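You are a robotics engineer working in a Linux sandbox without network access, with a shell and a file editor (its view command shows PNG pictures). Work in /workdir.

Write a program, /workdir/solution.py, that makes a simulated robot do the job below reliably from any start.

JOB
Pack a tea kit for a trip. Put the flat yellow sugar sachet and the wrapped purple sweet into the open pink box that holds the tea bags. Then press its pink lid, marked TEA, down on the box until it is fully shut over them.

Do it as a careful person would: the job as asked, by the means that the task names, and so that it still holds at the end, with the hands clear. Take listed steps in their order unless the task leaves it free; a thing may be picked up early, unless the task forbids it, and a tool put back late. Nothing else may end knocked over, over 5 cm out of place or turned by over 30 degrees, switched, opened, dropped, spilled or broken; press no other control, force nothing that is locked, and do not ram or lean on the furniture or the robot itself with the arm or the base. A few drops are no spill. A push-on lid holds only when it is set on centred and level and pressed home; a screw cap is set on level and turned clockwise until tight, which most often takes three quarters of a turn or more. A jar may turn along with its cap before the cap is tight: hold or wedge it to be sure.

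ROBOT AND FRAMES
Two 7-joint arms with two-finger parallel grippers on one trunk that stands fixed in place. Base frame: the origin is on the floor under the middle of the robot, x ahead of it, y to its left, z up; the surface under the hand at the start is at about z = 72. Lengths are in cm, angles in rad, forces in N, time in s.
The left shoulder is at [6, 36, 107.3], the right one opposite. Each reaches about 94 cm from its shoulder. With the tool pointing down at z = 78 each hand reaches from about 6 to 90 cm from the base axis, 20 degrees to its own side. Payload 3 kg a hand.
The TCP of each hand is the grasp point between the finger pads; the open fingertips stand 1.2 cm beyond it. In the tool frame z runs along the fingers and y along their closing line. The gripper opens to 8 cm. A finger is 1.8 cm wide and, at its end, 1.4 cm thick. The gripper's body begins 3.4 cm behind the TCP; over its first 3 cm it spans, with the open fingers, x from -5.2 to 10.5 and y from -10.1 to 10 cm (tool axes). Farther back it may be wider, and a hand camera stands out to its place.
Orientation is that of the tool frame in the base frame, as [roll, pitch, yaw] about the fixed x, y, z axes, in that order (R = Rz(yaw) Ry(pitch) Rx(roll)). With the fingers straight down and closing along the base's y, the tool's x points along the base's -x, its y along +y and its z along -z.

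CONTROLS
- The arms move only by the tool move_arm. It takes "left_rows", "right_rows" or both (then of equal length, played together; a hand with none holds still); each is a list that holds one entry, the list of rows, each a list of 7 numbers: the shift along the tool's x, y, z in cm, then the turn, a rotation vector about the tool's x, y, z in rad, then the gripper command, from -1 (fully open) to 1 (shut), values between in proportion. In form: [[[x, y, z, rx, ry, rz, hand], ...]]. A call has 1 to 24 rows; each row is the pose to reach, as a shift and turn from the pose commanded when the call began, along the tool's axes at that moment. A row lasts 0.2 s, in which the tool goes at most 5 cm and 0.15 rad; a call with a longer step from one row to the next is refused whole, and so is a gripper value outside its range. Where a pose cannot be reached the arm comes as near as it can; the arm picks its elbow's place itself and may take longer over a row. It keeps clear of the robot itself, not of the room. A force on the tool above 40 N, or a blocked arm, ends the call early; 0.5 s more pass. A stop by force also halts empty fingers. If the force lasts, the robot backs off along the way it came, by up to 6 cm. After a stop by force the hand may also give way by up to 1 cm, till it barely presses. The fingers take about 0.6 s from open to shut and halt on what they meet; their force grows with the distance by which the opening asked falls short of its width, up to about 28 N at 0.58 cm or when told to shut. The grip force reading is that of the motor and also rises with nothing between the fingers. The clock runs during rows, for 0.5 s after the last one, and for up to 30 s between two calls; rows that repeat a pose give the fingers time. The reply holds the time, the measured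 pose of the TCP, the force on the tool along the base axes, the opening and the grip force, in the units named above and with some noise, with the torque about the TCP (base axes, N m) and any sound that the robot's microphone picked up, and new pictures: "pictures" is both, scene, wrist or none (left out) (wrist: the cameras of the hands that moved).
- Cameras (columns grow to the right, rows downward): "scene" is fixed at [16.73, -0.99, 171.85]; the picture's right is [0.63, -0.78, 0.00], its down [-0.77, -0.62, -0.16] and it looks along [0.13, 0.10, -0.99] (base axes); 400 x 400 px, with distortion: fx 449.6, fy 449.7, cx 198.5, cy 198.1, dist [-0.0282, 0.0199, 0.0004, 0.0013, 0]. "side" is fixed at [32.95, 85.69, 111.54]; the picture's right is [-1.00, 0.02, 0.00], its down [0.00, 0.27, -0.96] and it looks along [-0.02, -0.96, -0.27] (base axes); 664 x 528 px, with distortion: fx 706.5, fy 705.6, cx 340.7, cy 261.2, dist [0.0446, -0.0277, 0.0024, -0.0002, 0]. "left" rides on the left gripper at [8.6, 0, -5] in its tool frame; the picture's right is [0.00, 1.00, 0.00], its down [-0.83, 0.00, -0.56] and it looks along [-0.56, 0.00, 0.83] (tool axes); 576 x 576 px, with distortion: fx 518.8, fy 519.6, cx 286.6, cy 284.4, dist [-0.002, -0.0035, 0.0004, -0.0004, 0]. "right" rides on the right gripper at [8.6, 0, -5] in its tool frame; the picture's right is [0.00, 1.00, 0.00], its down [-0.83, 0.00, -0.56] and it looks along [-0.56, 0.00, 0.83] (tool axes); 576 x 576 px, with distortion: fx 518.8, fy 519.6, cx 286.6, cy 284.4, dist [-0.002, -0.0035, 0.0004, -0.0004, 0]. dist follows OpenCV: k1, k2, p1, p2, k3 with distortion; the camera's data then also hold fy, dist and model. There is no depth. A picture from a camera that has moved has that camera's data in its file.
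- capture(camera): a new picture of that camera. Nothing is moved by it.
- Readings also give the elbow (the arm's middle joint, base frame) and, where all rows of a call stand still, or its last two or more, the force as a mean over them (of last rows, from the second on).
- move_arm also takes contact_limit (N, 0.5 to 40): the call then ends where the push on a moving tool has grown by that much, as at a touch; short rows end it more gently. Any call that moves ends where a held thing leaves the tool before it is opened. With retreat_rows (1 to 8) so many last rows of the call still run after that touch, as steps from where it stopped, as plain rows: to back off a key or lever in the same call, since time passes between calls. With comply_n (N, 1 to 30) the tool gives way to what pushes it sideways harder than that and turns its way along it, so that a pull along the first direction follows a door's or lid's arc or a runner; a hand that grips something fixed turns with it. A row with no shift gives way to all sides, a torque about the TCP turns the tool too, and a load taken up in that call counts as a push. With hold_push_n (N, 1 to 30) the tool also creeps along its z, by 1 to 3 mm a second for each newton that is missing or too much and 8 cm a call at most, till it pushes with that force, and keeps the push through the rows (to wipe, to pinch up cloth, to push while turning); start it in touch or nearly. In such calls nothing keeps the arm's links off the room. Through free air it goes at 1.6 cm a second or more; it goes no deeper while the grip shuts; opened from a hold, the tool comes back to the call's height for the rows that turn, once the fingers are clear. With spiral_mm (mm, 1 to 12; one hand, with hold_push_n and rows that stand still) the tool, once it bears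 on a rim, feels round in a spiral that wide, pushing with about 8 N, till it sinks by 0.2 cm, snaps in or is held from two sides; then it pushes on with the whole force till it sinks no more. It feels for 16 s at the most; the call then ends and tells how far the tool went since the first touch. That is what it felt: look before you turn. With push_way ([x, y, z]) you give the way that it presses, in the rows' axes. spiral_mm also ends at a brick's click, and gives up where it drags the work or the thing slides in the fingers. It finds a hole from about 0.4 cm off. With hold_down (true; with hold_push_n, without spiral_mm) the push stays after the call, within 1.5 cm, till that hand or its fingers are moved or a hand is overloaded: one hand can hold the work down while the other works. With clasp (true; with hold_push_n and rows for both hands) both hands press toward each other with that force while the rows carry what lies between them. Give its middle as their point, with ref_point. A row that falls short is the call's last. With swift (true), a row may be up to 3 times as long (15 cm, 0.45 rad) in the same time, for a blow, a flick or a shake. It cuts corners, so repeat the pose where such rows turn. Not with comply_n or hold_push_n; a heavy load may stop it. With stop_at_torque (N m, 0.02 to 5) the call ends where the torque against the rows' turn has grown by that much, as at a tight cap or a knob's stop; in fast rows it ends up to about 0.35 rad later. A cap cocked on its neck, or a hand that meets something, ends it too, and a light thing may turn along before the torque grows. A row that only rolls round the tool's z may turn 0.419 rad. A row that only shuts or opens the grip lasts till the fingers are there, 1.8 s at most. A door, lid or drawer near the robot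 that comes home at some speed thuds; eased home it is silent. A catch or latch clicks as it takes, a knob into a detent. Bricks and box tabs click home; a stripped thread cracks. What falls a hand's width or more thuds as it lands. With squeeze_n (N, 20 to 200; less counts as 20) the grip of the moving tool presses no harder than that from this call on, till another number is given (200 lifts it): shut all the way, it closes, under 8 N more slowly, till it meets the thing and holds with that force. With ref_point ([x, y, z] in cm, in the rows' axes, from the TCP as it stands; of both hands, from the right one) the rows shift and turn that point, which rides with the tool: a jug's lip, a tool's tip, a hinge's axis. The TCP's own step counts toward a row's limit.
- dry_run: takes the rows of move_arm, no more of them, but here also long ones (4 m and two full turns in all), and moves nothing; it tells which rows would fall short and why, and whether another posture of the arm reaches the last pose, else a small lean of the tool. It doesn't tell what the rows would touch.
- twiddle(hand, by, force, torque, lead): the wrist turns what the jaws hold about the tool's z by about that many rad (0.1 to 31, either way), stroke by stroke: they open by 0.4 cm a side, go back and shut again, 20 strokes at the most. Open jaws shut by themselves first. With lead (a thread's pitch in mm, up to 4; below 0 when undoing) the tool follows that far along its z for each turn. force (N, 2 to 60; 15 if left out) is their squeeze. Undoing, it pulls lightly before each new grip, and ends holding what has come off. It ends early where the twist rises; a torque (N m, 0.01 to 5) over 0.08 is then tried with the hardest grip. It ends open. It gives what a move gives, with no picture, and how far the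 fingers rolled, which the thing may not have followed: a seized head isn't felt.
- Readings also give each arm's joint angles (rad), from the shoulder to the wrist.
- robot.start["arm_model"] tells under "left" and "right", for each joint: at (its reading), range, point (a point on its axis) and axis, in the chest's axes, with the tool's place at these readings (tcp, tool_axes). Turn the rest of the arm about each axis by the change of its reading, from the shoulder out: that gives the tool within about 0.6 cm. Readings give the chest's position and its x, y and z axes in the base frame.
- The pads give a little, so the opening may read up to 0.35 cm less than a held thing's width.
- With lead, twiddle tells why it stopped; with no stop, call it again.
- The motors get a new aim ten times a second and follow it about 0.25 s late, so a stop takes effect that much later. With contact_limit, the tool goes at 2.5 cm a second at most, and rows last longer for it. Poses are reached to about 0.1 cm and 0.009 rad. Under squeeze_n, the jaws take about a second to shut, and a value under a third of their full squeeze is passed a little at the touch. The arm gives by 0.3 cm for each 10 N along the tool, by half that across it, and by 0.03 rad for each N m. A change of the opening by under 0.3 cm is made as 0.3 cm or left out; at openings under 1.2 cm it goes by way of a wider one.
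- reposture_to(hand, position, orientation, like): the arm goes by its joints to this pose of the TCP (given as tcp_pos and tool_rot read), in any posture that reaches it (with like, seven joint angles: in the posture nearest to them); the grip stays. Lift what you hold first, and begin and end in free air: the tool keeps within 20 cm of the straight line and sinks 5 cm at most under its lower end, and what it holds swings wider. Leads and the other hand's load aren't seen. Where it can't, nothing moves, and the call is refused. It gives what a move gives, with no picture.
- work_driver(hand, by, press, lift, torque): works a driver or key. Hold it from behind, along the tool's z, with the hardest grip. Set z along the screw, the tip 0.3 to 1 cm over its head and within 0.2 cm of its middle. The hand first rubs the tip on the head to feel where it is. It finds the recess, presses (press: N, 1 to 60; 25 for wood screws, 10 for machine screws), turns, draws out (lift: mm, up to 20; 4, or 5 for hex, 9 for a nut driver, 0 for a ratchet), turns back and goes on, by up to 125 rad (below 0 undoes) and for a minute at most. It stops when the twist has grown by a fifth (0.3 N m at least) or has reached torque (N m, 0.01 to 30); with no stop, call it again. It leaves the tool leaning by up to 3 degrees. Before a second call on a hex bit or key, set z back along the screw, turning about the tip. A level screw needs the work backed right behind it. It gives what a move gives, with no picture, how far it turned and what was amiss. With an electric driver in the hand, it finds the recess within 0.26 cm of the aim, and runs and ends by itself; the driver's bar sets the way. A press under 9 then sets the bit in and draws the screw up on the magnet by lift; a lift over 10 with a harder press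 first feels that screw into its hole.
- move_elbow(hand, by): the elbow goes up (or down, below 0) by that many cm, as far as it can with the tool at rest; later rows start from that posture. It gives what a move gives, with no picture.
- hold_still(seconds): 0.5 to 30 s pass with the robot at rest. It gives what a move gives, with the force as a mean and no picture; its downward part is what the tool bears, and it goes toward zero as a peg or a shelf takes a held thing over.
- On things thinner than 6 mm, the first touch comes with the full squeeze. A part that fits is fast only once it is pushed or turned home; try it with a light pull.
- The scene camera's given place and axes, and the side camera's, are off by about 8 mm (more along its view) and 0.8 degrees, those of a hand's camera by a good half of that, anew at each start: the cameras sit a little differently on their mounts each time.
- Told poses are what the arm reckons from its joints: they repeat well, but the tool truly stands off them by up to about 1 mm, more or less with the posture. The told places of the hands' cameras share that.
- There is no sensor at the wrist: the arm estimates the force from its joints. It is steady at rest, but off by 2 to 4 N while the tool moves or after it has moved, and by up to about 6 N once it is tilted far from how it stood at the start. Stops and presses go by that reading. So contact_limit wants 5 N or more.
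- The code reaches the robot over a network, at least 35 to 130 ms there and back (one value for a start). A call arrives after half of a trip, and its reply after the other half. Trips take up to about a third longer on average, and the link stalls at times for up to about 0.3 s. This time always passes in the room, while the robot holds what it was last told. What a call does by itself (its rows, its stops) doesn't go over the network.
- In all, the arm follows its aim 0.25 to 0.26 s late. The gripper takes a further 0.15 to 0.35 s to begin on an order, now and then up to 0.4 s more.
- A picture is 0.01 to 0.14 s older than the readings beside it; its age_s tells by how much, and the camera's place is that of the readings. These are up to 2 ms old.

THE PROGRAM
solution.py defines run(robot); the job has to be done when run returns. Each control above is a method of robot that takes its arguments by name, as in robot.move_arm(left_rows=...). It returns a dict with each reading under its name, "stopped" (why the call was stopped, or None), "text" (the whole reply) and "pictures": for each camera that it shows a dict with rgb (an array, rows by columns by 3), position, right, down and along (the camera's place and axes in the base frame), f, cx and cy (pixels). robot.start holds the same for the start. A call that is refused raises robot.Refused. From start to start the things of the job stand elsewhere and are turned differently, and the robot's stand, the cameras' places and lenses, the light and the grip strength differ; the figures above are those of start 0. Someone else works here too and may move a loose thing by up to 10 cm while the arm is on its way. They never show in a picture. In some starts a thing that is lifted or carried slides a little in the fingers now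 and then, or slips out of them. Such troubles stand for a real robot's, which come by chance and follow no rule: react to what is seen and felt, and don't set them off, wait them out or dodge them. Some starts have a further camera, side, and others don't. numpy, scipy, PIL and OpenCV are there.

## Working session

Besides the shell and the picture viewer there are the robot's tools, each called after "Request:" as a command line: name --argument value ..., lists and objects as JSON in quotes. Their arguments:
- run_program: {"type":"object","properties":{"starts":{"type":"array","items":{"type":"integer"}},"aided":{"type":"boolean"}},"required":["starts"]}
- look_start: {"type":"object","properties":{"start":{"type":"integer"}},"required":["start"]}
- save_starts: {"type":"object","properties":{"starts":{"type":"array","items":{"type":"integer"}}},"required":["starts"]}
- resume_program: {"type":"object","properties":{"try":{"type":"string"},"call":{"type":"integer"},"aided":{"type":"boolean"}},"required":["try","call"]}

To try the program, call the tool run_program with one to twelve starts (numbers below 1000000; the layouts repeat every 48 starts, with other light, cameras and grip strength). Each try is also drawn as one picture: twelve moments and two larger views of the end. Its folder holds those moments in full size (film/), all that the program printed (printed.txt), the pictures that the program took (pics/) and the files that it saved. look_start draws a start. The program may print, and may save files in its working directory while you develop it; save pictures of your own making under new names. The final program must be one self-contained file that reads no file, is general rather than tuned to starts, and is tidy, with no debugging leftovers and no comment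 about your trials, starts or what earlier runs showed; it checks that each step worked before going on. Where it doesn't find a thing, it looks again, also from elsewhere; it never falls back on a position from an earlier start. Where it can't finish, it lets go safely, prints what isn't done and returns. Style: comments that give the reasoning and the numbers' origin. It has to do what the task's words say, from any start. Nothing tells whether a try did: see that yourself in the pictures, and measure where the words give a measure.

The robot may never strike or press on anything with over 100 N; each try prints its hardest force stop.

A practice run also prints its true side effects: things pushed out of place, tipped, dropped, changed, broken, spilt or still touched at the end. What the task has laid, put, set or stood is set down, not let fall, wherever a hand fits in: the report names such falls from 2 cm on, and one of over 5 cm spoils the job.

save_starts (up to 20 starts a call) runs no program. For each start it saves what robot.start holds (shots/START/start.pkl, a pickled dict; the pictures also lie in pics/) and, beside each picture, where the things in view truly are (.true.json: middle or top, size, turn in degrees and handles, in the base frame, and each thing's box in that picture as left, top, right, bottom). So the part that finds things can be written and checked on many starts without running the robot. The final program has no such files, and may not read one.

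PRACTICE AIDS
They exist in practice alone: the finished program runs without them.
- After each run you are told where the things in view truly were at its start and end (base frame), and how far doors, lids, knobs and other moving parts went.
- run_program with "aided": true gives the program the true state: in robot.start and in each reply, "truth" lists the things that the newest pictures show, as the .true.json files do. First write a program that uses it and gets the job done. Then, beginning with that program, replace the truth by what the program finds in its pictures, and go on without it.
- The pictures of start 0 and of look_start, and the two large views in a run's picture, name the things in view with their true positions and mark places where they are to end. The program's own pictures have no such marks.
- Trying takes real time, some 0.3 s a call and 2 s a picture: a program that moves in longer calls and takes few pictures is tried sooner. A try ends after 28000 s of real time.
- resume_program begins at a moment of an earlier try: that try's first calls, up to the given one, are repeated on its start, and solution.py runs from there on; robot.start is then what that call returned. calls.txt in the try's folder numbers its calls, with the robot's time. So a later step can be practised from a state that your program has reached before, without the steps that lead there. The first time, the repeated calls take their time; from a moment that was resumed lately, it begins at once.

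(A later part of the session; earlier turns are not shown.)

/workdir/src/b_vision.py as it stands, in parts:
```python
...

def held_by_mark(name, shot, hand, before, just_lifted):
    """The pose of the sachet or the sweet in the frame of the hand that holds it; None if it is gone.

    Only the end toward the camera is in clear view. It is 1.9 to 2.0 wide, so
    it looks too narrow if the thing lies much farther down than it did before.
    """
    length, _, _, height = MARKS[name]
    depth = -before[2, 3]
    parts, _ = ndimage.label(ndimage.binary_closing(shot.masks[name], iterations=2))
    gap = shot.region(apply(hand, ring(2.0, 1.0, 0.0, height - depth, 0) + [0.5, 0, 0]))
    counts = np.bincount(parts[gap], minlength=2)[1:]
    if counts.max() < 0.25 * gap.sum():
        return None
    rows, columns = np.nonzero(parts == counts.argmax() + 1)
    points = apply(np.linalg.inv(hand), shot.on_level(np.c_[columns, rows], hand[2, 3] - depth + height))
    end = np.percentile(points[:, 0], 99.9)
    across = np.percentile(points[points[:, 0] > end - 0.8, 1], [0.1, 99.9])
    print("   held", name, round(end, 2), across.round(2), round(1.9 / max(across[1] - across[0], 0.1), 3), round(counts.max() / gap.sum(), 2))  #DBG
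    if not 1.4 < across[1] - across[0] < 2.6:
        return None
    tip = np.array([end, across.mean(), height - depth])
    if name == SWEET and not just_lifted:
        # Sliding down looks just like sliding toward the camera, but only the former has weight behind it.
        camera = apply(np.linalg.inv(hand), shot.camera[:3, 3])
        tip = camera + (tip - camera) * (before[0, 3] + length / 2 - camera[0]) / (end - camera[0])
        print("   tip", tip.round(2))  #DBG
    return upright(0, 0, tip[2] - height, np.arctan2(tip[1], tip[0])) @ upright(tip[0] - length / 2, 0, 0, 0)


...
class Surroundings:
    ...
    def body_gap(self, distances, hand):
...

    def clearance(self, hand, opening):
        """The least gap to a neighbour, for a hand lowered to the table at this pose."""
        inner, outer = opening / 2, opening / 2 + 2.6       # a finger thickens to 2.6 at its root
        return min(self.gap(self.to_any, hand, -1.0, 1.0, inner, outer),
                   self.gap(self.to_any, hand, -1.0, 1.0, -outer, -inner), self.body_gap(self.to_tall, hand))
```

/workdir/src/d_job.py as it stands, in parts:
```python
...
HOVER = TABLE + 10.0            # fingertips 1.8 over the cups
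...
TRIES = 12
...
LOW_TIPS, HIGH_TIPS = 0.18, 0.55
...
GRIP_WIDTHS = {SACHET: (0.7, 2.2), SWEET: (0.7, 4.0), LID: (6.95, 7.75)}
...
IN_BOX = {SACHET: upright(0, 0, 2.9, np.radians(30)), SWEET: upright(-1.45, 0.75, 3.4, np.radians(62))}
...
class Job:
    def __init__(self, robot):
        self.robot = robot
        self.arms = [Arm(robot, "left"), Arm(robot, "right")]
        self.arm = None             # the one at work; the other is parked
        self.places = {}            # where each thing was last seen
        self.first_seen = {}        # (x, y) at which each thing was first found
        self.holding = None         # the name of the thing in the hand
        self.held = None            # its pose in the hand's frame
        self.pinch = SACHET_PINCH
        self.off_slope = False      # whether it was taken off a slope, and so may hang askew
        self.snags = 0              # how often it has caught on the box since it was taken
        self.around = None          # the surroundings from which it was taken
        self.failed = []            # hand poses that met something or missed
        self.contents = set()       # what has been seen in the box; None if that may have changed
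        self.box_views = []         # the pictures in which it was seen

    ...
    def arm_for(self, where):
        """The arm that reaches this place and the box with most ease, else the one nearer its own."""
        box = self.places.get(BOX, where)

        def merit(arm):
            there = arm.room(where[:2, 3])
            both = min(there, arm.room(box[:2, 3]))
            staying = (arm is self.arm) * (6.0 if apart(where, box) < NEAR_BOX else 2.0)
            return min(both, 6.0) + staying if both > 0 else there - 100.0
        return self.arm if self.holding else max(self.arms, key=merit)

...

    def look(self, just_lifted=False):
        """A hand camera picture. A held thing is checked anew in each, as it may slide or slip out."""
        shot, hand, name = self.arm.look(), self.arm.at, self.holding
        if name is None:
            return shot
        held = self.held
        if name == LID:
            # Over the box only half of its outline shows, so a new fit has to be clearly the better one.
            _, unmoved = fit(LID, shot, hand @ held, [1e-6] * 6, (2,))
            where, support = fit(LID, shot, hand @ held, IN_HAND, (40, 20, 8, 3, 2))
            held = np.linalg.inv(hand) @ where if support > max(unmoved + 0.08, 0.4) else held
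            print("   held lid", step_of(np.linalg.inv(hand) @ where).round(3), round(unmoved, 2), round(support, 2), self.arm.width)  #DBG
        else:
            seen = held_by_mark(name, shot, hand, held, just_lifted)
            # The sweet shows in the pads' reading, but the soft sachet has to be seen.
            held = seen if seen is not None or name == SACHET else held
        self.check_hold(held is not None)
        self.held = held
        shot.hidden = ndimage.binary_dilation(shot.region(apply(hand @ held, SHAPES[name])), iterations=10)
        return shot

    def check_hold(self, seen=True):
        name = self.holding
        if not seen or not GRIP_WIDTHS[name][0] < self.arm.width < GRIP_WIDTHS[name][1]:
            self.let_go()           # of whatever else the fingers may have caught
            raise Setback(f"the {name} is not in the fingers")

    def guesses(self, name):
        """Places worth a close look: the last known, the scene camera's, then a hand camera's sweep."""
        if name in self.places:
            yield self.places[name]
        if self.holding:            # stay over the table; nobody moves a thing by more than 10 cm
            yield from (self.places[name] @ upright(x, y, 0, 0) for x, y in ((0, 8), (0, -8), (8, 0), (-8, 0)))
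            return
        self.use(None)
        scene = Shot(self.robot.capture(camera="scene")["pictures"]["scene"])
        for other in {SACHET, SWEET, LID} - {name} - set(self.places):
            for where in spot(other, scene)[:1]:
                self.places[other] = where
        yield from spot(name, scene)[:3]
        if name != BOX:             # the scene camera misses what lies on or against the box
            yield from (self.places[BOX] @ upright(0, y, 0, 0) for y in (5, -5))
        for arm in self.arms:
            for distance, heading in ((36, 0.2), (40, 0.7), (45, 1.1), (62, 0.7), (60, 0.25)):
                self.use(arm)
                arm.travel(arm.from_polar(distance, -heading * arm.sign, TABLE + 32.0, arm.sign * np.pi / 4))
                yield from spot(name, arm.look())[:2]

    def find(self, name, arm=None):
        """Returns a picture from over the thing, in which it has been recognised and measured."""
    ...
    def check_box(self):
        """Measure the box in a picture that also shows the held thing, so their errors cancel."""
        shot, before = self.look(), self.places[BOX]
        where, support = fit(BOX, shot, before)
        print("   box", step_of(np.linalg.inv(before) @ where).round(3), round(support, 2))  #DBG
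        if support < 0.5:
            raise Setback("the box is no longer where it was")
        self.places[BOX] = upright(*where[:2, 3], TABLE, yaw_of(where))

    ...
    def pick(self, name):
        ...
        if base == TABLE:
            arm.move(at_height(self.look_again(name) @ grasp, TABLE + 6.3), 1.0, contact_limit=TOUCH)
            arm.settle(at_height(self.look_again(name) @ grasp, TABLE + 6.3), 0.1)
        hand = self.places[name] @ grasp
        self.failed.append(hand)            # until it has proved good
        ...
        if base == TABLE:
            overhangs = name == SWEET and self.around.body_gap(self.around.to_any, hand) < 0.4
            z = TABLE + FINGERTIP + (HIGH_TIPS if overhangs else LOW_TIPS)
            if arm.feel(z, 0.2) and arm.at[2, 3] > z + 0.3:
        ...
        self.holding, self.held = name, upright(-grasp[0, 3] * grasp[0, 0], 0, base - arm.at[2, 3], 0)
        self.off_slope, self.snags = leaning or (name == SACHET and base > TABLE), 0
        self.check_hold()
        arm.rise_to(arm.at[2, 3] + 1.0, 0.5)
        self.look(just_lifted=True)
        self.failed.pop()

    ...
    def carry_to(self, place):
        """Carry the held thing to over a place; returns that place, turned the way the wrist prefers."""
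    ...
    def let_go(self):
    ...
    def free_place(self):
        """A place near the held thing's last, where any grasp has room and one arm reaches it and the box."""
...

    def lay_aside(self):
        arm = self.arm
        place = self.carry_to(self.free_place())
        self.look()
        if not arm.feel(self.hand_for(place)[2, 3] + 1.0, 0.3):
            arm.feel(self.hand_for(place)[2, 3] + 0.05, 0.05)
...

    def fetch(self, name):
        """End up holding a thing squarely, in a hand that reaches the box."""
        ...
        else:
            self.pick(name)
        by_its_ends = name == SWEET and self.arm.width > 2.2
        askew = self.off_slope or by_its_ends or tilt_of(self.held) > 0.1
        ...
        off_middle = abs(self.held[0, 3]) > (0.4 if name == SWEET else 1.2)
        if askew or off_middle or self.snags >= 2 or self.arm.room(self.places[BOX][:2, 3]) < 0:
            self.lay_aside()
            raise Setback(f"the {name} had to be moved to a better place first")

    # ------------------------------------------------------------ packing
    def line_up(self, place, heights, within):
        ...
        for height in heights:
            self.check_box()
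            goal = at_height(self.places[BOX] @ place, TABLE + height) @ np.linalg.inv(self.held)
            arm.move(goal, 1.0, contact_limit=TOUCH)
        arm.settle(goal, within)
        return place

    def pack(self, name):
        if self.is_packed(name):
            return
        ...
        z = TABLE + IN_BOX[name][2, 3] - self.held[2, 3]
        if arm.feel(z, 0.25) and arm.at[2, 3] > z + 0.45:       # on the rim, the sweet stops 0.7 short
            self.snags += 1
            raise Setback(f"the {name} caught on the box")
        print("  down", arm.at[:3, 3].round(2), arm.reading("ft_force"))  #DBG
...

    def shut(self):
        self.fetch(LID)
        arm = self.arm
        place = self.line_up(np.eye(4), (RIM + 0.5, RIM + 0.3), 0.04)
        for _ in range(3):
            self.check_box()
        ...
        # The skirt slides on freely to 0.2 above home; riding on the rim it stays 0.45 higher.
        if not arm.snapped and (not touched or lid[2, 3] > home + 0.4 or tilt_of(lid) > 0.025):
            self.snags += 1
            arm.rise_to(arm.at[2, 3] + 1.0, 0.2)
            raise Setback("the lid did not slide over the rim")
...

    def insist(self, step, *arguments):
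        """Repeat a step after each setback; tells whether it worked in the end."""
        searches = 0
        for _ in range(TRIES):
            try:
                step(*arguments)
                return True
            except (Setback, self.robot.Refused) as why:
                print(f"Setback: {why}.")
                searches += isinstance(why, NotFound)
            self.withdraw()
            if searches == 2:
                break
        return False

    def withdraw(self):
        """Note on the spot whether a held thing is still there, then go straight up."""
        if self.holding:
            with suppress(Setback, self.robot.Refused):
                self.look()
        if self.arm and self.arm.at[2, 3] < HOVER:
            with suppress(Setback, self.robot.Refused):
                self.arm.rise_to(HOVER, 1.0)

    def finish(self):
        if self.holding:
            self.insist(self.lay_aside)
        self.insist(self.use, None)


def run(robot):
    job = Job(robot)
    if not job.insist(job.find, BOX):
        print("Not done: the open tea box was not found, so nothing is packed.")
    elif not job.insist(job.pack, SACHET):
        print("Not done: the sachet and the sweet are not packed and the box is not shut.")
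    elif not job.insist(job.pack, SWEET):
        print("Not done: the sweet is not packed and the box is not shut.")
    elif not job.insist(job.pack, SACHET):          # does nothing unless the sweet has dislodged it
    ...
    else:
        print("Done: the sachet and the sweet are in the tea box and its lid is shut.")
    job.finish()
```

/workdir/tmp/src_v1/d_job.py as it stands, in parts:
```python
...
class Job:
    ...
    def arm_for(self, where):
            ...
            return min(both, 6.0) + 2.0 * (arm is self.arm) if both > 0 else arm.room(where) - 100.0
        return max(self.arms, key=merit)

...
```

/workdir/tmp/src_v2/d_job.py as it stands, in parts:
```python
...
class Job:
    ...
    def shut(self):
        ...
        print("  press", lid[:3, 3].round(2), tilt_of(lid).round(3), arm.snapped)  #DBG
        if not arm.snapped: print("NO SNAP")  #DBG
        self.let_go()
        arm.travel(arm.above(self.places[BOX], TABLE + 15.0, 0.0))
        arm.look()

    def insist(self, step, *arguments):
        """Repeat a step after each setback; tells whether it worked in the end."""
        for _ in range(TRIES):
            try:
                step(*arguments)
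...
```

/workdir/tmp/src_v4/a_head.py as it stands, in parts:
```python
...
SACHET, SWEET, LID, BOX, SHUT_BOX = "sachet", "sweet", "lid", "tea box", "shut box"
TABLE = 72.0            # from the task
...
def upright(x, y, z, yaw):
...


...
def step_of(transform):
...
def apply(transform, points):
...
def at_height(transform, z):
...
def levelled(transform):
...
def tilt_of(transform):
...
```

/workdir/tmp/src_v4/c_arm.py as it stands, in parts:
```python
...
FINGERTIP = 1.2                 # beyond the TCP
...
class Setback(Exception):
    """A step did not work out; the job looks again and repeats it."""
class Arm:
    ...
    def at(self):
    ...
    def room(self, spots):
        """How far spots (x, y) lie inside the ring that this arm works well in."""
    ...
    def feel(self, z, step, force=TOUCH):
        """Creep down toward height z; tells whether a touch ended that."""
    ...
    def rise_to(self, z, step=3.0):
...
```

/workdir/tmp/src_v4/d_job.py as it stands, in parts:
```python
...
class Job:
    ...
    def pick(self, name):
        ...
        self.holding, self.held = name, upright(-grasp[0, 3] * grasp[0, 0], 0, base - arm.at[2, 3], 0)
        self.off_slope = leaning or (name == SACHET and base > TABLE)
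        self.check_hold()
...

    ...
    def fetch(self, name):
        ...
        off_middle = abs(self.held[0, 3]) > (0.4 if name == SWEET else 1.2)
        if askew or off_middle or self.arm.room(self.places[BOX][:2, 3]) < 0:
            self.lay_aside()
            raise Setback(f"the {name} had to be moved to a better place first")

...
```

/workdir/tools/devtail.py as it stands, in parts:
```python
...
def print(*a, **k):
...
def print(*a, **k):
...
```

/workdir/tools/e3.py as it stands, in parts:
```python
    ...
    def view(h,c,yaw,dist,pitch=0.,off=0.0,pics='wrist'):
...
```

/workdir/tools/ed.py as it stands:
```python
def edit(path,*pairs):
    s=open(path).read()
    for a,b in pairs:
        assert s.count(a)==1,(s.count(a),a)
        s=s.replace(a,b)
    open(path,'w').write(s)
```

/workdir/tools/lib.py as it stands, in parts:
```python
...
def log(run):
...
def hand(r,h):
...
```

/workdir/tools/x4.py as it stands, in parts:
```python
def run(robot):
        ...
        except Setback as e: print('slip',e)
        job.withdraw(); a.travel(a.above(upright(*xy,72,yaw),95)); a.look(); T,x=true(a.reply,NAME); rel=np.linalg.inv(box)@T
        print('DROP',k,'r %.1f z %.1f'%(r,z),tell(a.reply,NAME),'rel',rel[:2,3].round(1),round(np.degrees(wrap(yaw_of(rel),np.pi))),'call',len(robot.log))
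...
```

View /workdir/tmp/c.png

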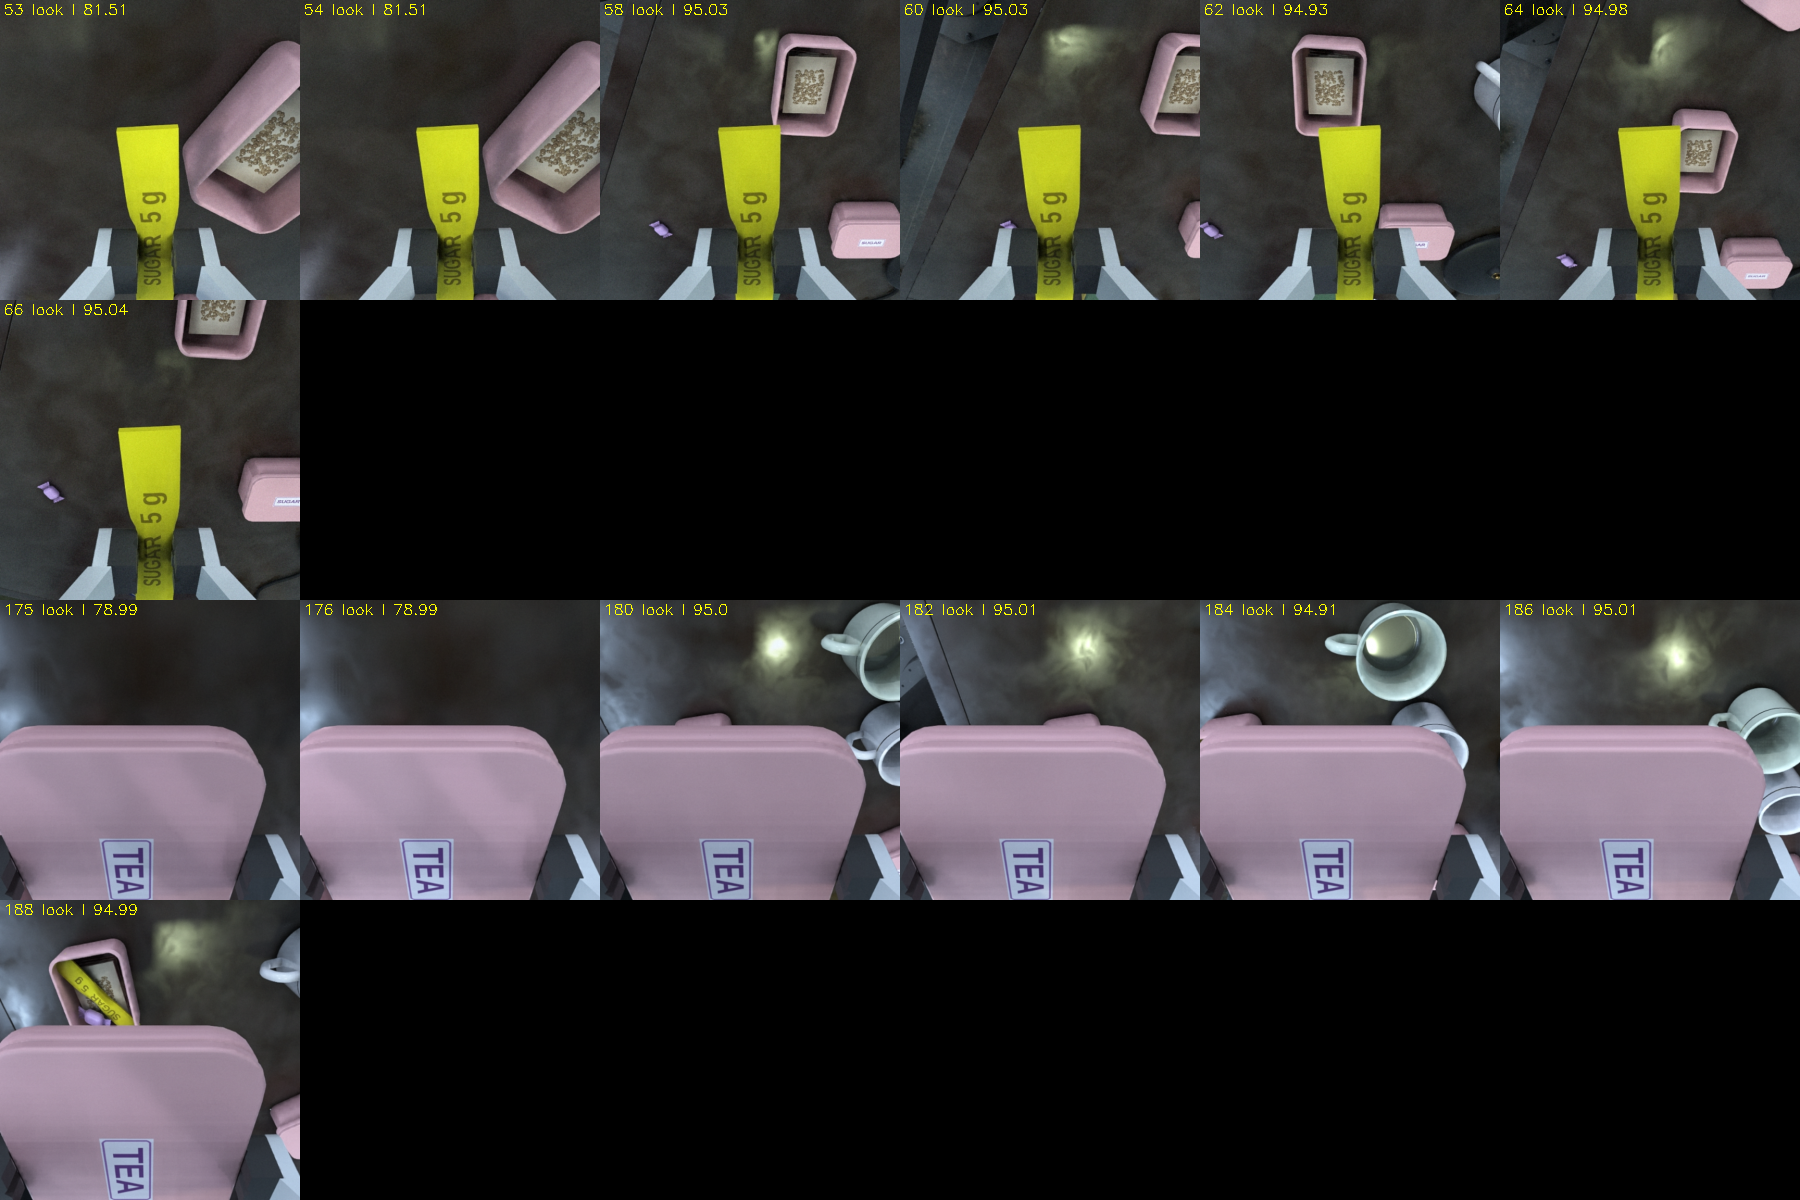

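```bash
cd /workdir/tools; sed -n '/shift sweet/,$p' ../runs/024_start24/dbg.txt | cut -c1-200; python3 calls.py 024_start24 | grep -n "stopped in" 
```

```text
shift sweet [-7.4 -0.2]
  grasp [0. 0.] 0.38
  again sweet [ 5.97  -4.214  0.42 ]
Setback: the sweet is no longer where it was.
  look sweet left [ 50.47 -16.81] (array([ 50.58, -16.8 ,  72.  ]), 55.9)
  survey sweet (array([ 50.55, -16.76,  72.  ]), 56.0) 0
  grasp [0. 0.] 0.39
  again sweet [-0.003 -0.027  0.003]
  again sweet [-0.033  0.011  0.004]
  grip 1.52 17.1 [ 50.58 -16.8   73.79]
   held sweet 2.18 [-0.99  0.94] 0.985 1.0
shift box [1.2 9.9]
  carry 9.3
   held sweet 2.3 [-0.96  0.9 ] 1.021 0.96
   tip [ 2.18 -0.02 -1.31]
   box [-6.572 -0.384 -0.    -0.     0.    -1.697] 0.2
Setback: the box is no longer where it was.
   held sweet 2.18 [-0.97  0.94] 0.996 0.98
   tip [ 2.18 -0.02 -1.31]
Setback: the left arm was stopped: stopped in row 7 (left hand): the held thing left the tool; the commanded pose is now the measured one.
  look tea box left [31.92 14.96] (array([30.68,  5.13, 72.  ]), 122.1)
  look tea box left [30.68  5.13] (array([30.74,  5.02, 72.  ]), 122.1)
   inside sachet [12.51 12.09 13.87 11.97] [0. 0. 0. 0.]
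   inside sweet [0. 0. 0. 0.] [0. 0. 0. 0.]
  look sweet left [31.95 15.01] (array([31.69, 14.39, 72.  ]), 46.4)
  survey sweet (array([31.69, 14.42, 72.  ]), 46.5) 0
  box beside [ 0.01  0.05  0.01  0.    0.   -0.  ] 1.0
  grasp [0. 0.] 0.38
  again sweet [ 0.003 -0.048  0.013]
  again sweet [-0.039  0.039 -0.017]
  grip 1.52 17.4 [31.62 14.39 73.75]
   held sweet 1.9 [-1.01  0.97] 0.957 1.0
  carry 13.2
   held sweet 2.0 [-0.96  0.94] 0.999 0.99
   tip [ 1.9  -0.01 -1.24]
   box [-0.034  0.004  0.007  0.    -0.     0.   ] 0.78
   held sweet 1.9 [-0.96  0.95] 0.993 1.0
   tip [ 1.9  -0.01 -1.24]
   box [ 0.029  0.016 -0.034 -0.     0.     0.001] 0.8
  down [30.75  3.35 77.26] [1.5 0.2 0.7]
   held sweet 1.9 [-0.98  0.92] 1.001 1.0
   tip [ 1.9  -0.03 -1.24]
   box [ 0.006 -0.012  0.008  0.    -0.     0.   ] 0.84
  look tea box left [30.69  5.  ] (array([30.63,  5.1 , 72.  ]), 121.9)
   inside sachet [12.11 11.14 13.5  11.92] [0. 0. 0. 0.]
   inside sweet [4.55 5.03 4.35 5.37] [0. 0. 0. 0.]
  look lid left [39.39 24.84] (array([38.93, 23.96, 72.  ]), 89.8)
  survey lid (array([38.93, 23.96, 72.  ]), 89.8) 4
shift lid [ 5.9 -0.8]
  grasp [2.8 0. ] 0.26
  again lid [ 2.758  5.298 -0.346]
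Setback: the lid is no longer where it was.
  look lid left [38.97 24.02] (array([38.91, 23.95, 72.  ]), 89.8)
  survey lid (array([38.91, 23.95, 72.  ]), 89.8) 4
  grasp [0. 0.] 0.39
  again lid [-0.004 -0.089 -0.001]
  again lid [-0.007 -0.012 -0.   ]
  grip 7.34 18.4 [39.   23.88 73.41]
   held lid [ 0.014  0.006 -1.35   0.003 -0.007 -0.001] 0.31 0.97 7.34
shift box [-2.  -0.4]
  carry 10.7
   held lid [ 0.028  0.014 -1.344 -0.003 -0.02  -0.011] 0.63 0.59 7.34
   box [-0.83  -1.554  0.     0.    -0.     0.066] 0.51
   held lid [ 0.017  0.003 -1.347  0.004 -0.005  0.   ] 0.65 0.66 7.34
   box [ 0.036 -0.446  0.022 -0.    -0.     0.   ] 1.0
   held lid [ 0.018  0.004 -1.347  0.003 -0.004  0.   ] 0.65 0.66 7.34
   box [-0.022 -0.006  0.032 -0.    -0.    -0.001] 1.0
  aim [-0.057  0.049  0.    -0.002  0.003 -0.003]
   held lid [ 0.017  0.004 -1.347  0.003 -0.004 -0.   ] 0.65 0.66 7.34
   box [ 0.014  0.005  0.023  0.    -0.    -0.001] 1.0
  seat True [30.75  4.95 76.1 ] 0.008 [ 0.063 -0.031 -0.003]
  press [30.77  4.86 75.93] False
  shut 0.98
  fingertips True 0.07 False
Done: the sachet and the sweet are in the tea box and its lid is shut.
121:122 fetch/find/travel/follow l 221.8 [31.71, 14.71, 89.11] [0.7, -0.6, -1.7] 1.06 0.1 stopped in row 7 (left hand): the held thing left the tool; the commanded pose is now the measured one heard: thud
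219:220 insist/shut/feel/follow l 402.2 [30.76, 4.96, 77.45] [1.1, -0.3, 1.1] 7.34 17.9 stopped in row 19 (left hand): the force on the tool changed by as much as was asked; the commanded pose now lies on the row's line, as far along as t
221:222 insist/shut/feel/follow l 406.9 [30.78, 4.87, 77.28] [0.2, 1.0, 1.3] 7.34 17.9 stopped in row 16 (left hand): the force on the tool changed by as much as was asked; the commanded pose now lies on the row's line, as far along as t heard: snap
231:232 shut/press_lid/feel/follow l 428.1 [30.77, 4.96, 78.27] [-0.4, 0.7, 4.0] 0.0 22.0 stopped in row 11 (left hand): the force on the tool changed by as much as was asked; the commanded pose now lies on the row's line, as far along as t
```

```bash
cd /workdir/tools; cat > t_high.py <<'EOF'
from lib import *
n=0
for d in sorted(glob.glob(f'/workdir/runs/02[0-4]*')):
    L=pickle.load(open(d+'/log.pkl','rb')); last={}
    for i,(t,k,r) in enumerate(L):
        for x in r.get('truth',[]):
            if 'centre' in x: last[x['name']]=x
        if i==0 or 'time' not in r: continue
        h='left' if 'left_rows' in k else 'right'
        if t.endswith('pick/grip/move/follow') and r[h+'_gripper_force']>10 and r[h+'_grip_width']<5:
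            n+=1
            if r[h+'_tcp_pos'][2]>73.6:
                H=hand(r,h)
                print(d[14:],r[h+'_tcp_pos'][2],*[(nm,apply(np.linalg.inv(H),np.array(last[nm]['centre']))[:2].round(1)) for nm in('pink sugar box','pink tea box','pink tea box lid') if nm in last])
print(n)
EOF
python3 t_high.py
```

```text
020_start0 73.71 ('pink sugar box', array([ 7.3, -8.3])) ('pink tea box', array([14.6, 26.4])) ('pink tea box lid', array([41.8, 13.5]))
020_start11 73.77 ('pink sugar box', array([-32.9,  10.1])) ('pink tea box', array([-15.1,  10.1])) ('pink tea box lid', array([  1.7, -11.5]))
020_start5 73.71 ('pink sugar box', array([ 11.9, -37.6])) ('pink tea box', array([ 4.5, -9.1])) ('pink tea box lid', array([21.2,  2.1]))
020_start9 73.78 ('pink sugar box', array([-29.7, -20.6])) ('pink tea box', array([-15.8,   6.6])) ('pink tea box lid', array([ 7.9, -4.8]))
021_start14 73.77 ('pink sugar box', array([-6.5, 27.4])) ('pink tea box', array([ -5.6, -10.7])) ('pink tea box lid', array([-25.1,  -8.9]))
021_start16 73.81 ('pink sugar box', array([  8.3, -27.4])) ('pink tea box', array([-10.8,   8.1])) ('pink tea box lid', array([ 4.3, 13.2]))
021_start17 73.77 ('pink sugar box', array([24.5, 26.8])) ('pink tea box', array([13., -4.])) ('pink tea box lid', array([-13.8,  12.6]))
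021_start19 73.82 ('pink sugar box', array([-18.3, -27.4])) ('pink tea box', array([10.6, -3.6])) ('pink tea box lid', array([ 21. , -16.5]))
021_start22 73.74 ('pink sugar box', array([-22.8, -24. ])) ('pink tea box', array([ 7.4, -5.6])) ('pink tea box lid', array([ 17.6, -18.5]))
021_start24 73.71 ('pink sugar box', array([11.7, -5.5])) ('pink tea box', array([ 7.4, 28.5])) ('pink tea box lid', array([27.8, 32. ]))
021_start25 73.77 ('pink sugar box', array([18.6, 36.8])) ('pink tea box', array([ 0.7, 13.4])) ('pink tea box lid', array([-11.7,   9.6]))
021_start26 73.83 ('pink sugar box', array([ 19.5, -12. ])) ('pink tea box', array([30.5,  8.3])) ('pink tea box lid', array([45.1, 19.7]))
022_start17 73.76 ('pink sugar box', array([24.5, 26.7])) ('pink tea box', array([12.9, -4. ])) ('pink tea box lid', array([-13.8,  12.8]))
022_start30 73.78 ('pink sugar box', array([ 17.9, -23.1])) ('pink tea box', array([21. ,  0.4])) ('pink tea box lid', array([34.1, 14.3]))
022_start56 73.76 ('pink sugar box', array([-8.2,  3.5])) ('pink tea box', array([-10.9, -44.6])) ('pink tea box lid', array([-17.7, -36.2]))
022_start56 73.73 ('pink sugar box', array([ 1.5, 13.3])) ('pink tea box', array([-41.5,  -8.4])) ('pink tea box lid', array([-37.6,   1.7]))
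022_start68 73.72 ('pink sugar box', array([ 2.1, 14. ])) ('pink tea box', array([-33.5,  -1.9])) ('pink tea box lid', array([-38.6,  13.6]))
022_start72 73.73 ('pink sugar box', array([11.6, -5.3])) ('pink tea box', array([ 7.1, 28.7])) ('pink tea box lid', array([27.6, 32.2]))
023_start104 73.71 ('pink sugar box', array([-8.2,  3.5])) ('pink tea box', array([-11. , -44.6])) ('pink tea box lid', array([-17.8, -36.1]))
023_start104 73.73 ('pink sugar box', array([ 4.9, 12. ])) ('pink tea box', array([-43.3,  10.6])) ('pink tea box lid', array([-35.4,  18.1]))
023_start17 73.8 ('pink sugar box', array([24.5, 26.7])) ('pink tea box', array([13., -4.])) ('pink tea box lid', array([-13.8,  12.7]))
023_start20 73.75 ('pink sugar box', array([ 1.9, 14. ])) ('pink tea box', array([-33.6,  -2.2])) ('pink tea box lid', array([-38.9,  13.2]))
023_start24 73.75 ('pink sugar box', array([11.7, -5.4])) ('pink tea box', array([ 7.3, 28.6])) ('pink tea box lid', array([27.8, 32. ]))
023_start25 73.77 ('pink sugar box', array([-19.4, -36.6])) ('pink tea box', array([ -1.2, -13.5])) ('pink tea box lid', array([11.3, -9.8]))
023_start57 73.75 ('pink sugar box', array([-29.6, -20.8])) ('pink tea box', array([-15.9,   6.5])) ('pink tea box lid', array([ 7.8, -4.8]))
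024_start11 73.79 ('pink sugar box', array([-32.7,  10.3])) ('pink tea box', array([-15. ,  10.3])) ('pink tea box lid', array([  1.7, -11.5]))
024_start24 73.79 ('pink sugar box', array([11.7, -5.4])) ('pink tea box', array([ 7.3, 28.6])) ('pink tea box lid', array([27.8, 32.1]))
024_start24 73.75 ('pink sugar box', array([  2.7, -38.5])) ('pink tea box', array([-7.5, -5.8])) ('pink tea box lid', array([12.1,  1.2]))
024_start5 73.75 ('pink sugar box', array([ 12.3, -37.3])) ('pink tea box', array([ 4.6, -8.9])) ('pink tea box lid', array([21.1,  2.5]))
61
```

```bash
cd /workdir; python3 - <<'EOF'
import sys; sys.path.insert(0,'tools')
from ed import edit
edit('src/b_vision.py',
("before, just_lifted):","before, lifted):"),
("if name == SWEET and not just_lifted:","if name == SWEET and lifted:"),
('''    def clearance(self, hand, opening):''','''    def overhangs(self, hand, *harmless):
        """Whether the hand's body would be over anything but the things at these poses."""
        others = np.all([np.linalg.norm(self.spots - where[:2, 3], axis=-1) > 8.0 for where in harmless], 0)
        return self.body_gap(np.where(others, self.to_any, 1.0), hand) < 0.4

    def clearance(self, hand, opening):'''))
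edit('src/d_job.py',
("def look(self, just_lifted=False):","def look(self, lifted=True):"),
("hand, held, just_lifted)","hand, held, lifted)"),
('''        self.check_hold()
        arm.rise_to(arm.at[2, 3] + 1.0, 0.5)
        self.look(just_lifted=True)
''','''        self.look(lifted=False)
        arm.rise_to(arm.at[2, 3] + 1.0, 0.5)
        self.look()
'''),
('''        self.snags = 0              # how often it has caught on the box since it was taken
''',''),
("self.off_slope, self.snags = leaning or (name == SACHET and base > TABLE), 0","self.off_slope = leaning or (name == SACHET and base > TABLE)"),
('''stops 0.7 short
            self.snags += 1
''','''stops 0.7 short
'''),
('''tilt_of(lid) > 0.025):
            self.snags += 1
''','''tilt_of(lid) > 0.025):
'''),
("        return self.arm if self.holding else max(self.arms, key=merit)","        return max(self.arms, key=merit)"),
('''        self.check_hold(held is not None)
        self.held = held
''','''        if held is None or not GRIP_WIDTHS[name][0] < self.arm.width < GRIP_WIDTHS[name][1]:
            self.let_go()           # of whatever else the fingers may have caught
            raise Setback(f"the {name} is not in the fingers")
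        self.held = held
'''),
('''    def check_hold(self, seen=True):
        name = self.holding
        if not seen or not GRIP_WIDTHS[name][0] < self.arm.width < GRIP_WIDTHS[name][1]:
            self.let_go()           # of whatever else the fingers may have caught
            raise Setback(f"the {name} is not in the fingers")

''',''),
('''        if self.holding:            # stay over the table; nobody moves a thing by more than 10 cm
            yield from (self.places[name] @ upright(x, y, 0, 0) for x, y in ((0, 8), (0, -8), (8, 0), (-8, 0)))
            return
''',''),
('''        if support < 0.5:
            raise Setback("the box is no''','''        if support < 0.5:
            self.contents = None            # so that it is looked for and into again
            raise Setback("the box is no'''),
('''            overhangs = name == SWEET and self.around.body_gap(self.around.to_any, hand) < 0.4
''','''            overhangs = name == SWEET and self.around.overhangs(hand, self.places[BOX], self.places.get(LID, hand))
'''),
('''        if self.holding:
            self.find(BOX)
        else:
            self.pick(name)
''','''        self.pick(name)
'''),
('''        if askew or off_middle or self.snags >= 2 or self.arm.room(self.places[BOX][:2, 3]) < 0:
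            self.lay_aside()
            raise Setback(f"the {name} had to be moved to a better place first")
''','''        if askew or off_middle or self.arm.room(self.places[BOX][:2, 3]) < 0:
            raise Setback(f"the {name} has to be laid down and taken anew")
'''),
('''    def shut(self):
        self.fetch(LID)
''','''    def shut(self):
        for name in IN_BOX:         # does nothing unless one of them has come out again
            self.pack(name)
        self.fetch(LID)
'''),
)
s=open('src/d_job.py').read()
i=s.index("    def insist(self")
s=s[:i]+'''    def insist(self, step, *arguments):
        """Repeat a step after each setback; tells whether it worked in the end."""
        searches = 0
        for _ in range(TRIES):
            try:
                step(*arguments)
                return True
            except (Setback, self.robot.Refused) as why:
                print(f"Setback: {why}.")
                searches += isinstance(why, NotFound)
            self.recover()
            if searches == 2:
                break
        return False

    def recover(self):
        """End up over everything with an empty hand: a held thing would block the camera's view."""
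        for attempt in range(TRIES):
            with suppress(Setback, self.robot.Refused):
                if self.holding:
                    self.look()             # if it has slipped out, this notes where
                    self.lay_aside(at_once=attempt >= 2)
                if self.arm and self.arm.at[2, 3] < HOVER:
                    self.arm.rise_to(HOVER, 1.0)
                return


def run(robot):
    job = Job(robot)
    shut = (job.insist(job.find, BOX) and job.insist(job.pack, SACHET) and job.insist(job.pack, SWEET)
            and job.insist(job.shut))
    job.insist(job.use, None)
    if shut:
        print("Done: the sachet and the sweet are in the tea box and its lid is shut.")
    else:
        missing = [f"the {name} is not known to be packed; " for name in IN_BOX if name not in (job.contents or ())]
        print(f"Not done: {''.join(missing)}the tea box is not shut.")
'''
open('src/d_job.py','w').write(s)
edit('src/d_job.py',
('''    def lay_aside(self):
        arm = self.arm
        place = self.carry_to(self.free_place())
        self.look()
''','''    def lay_aside(self, at_once=False):
        """Set the held thing down at a free place or, if the way there is barred, right where it is."""
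        arm = self.arm
        place = at_height(levelled(arm.at @ self.held), TABLE) if at_once else self.carry_to(self.free_place())
        self.look()
'''))
EOF
grep -n "self.look()" src/d_job.py; sed -i 's/job.withdraw()/job.recover()/; s/job.finish()/job.insist(job.use,None)/' tools/x4.py; tools/build.sh tools/x5.py
```

```text
132:                shot = self.look()
211:        where = measure(name, self.look(), before, 0.5)
221:        shot, before = self.look(), self.places[BOX]
324:        self.look()
376:        self.look()
488:                    self.look()             # if it has slipped out, this notes where
1239 solution.py
```

```bash
cd /workdir; python3 - <<'EOF'
import sys; sys.path.insert(0,'tools')
from ed import edit
edit('src/d_job.py',
('''            overhangs = name == SWEET and self.around.overhangs(hand, self.places[BOX], self.places.get(LID, hand))
            z = TABLE + FINGERTIP + (HIGH_TIPS if overhangs else LOW_TIPS)
            if arm.feel(z, 0.2) and arm.at[2, 3] > z + 0.3:
''','''            low_things = [self.places[thing] for thing in (BOX, LID) if thing in self.places]
            tips = HIGH_TIPS if name == SWEET and self.around.overhangs(hand, low_things) else LOW_TIPS
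            if arm.feel(TABLE + FINGERTIP + tips, 0.2) and arm.at[2, 3] > TABLE + FINGERTIP + HIGH_TIPS + 0.1:
'''),
('''        self.check_box()
        lid = arm.at @ self.held
        print("  seat", touched, lid[:3, 3].round(2), tilt_of(lid).round(3), step_of(np.linalg.inv(lid) @ self.places[BOX] @ place)[[0, 1, 5]].round(3))  #DBG
        # The skirt slides on freely to 0.2 above home; riding on the rim it stays 0.45 higher.
        if not arm.snapped and (not touched or lid[2, 3] > home + 0.4 or tilt_of(lid) > 0.025):
            arm.rise_to(arm.at[2, 3] + 1.0, 0.2)
            raise Setback("the lid did not slide over the rim")
''','''        if not arm.snapped:
            self.check_box()
            lid = arm.at @ self.held
            print("  seat", touched, lid[:3, 3].round(2), tilt_of(lid).round(3), step_of(np.linalg.inv(lid) @ self.places[BOX] @ place)[[0, 1, 5]].round(3))  #DBG
            # The skirt slides on freely to 0.2 above home; riding on the rim it stays 0.45 higher.
            if not touched or lid[2, 3] > home + 0.4 or tilt_of(lid) > 0.025:
                arm.rise_to(arm.at[2, 3] + 1.0, 0.2)
                raise Setback("the lid did not slide over the rim")
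'''))
edit('src/b_vision.py',("def overhangs(self, hand, *harmless):","def overhangs(self, hand, harmless):"))
EOF
tools/build.sh tools/x5.py
```

```text
1240 solution.py
```

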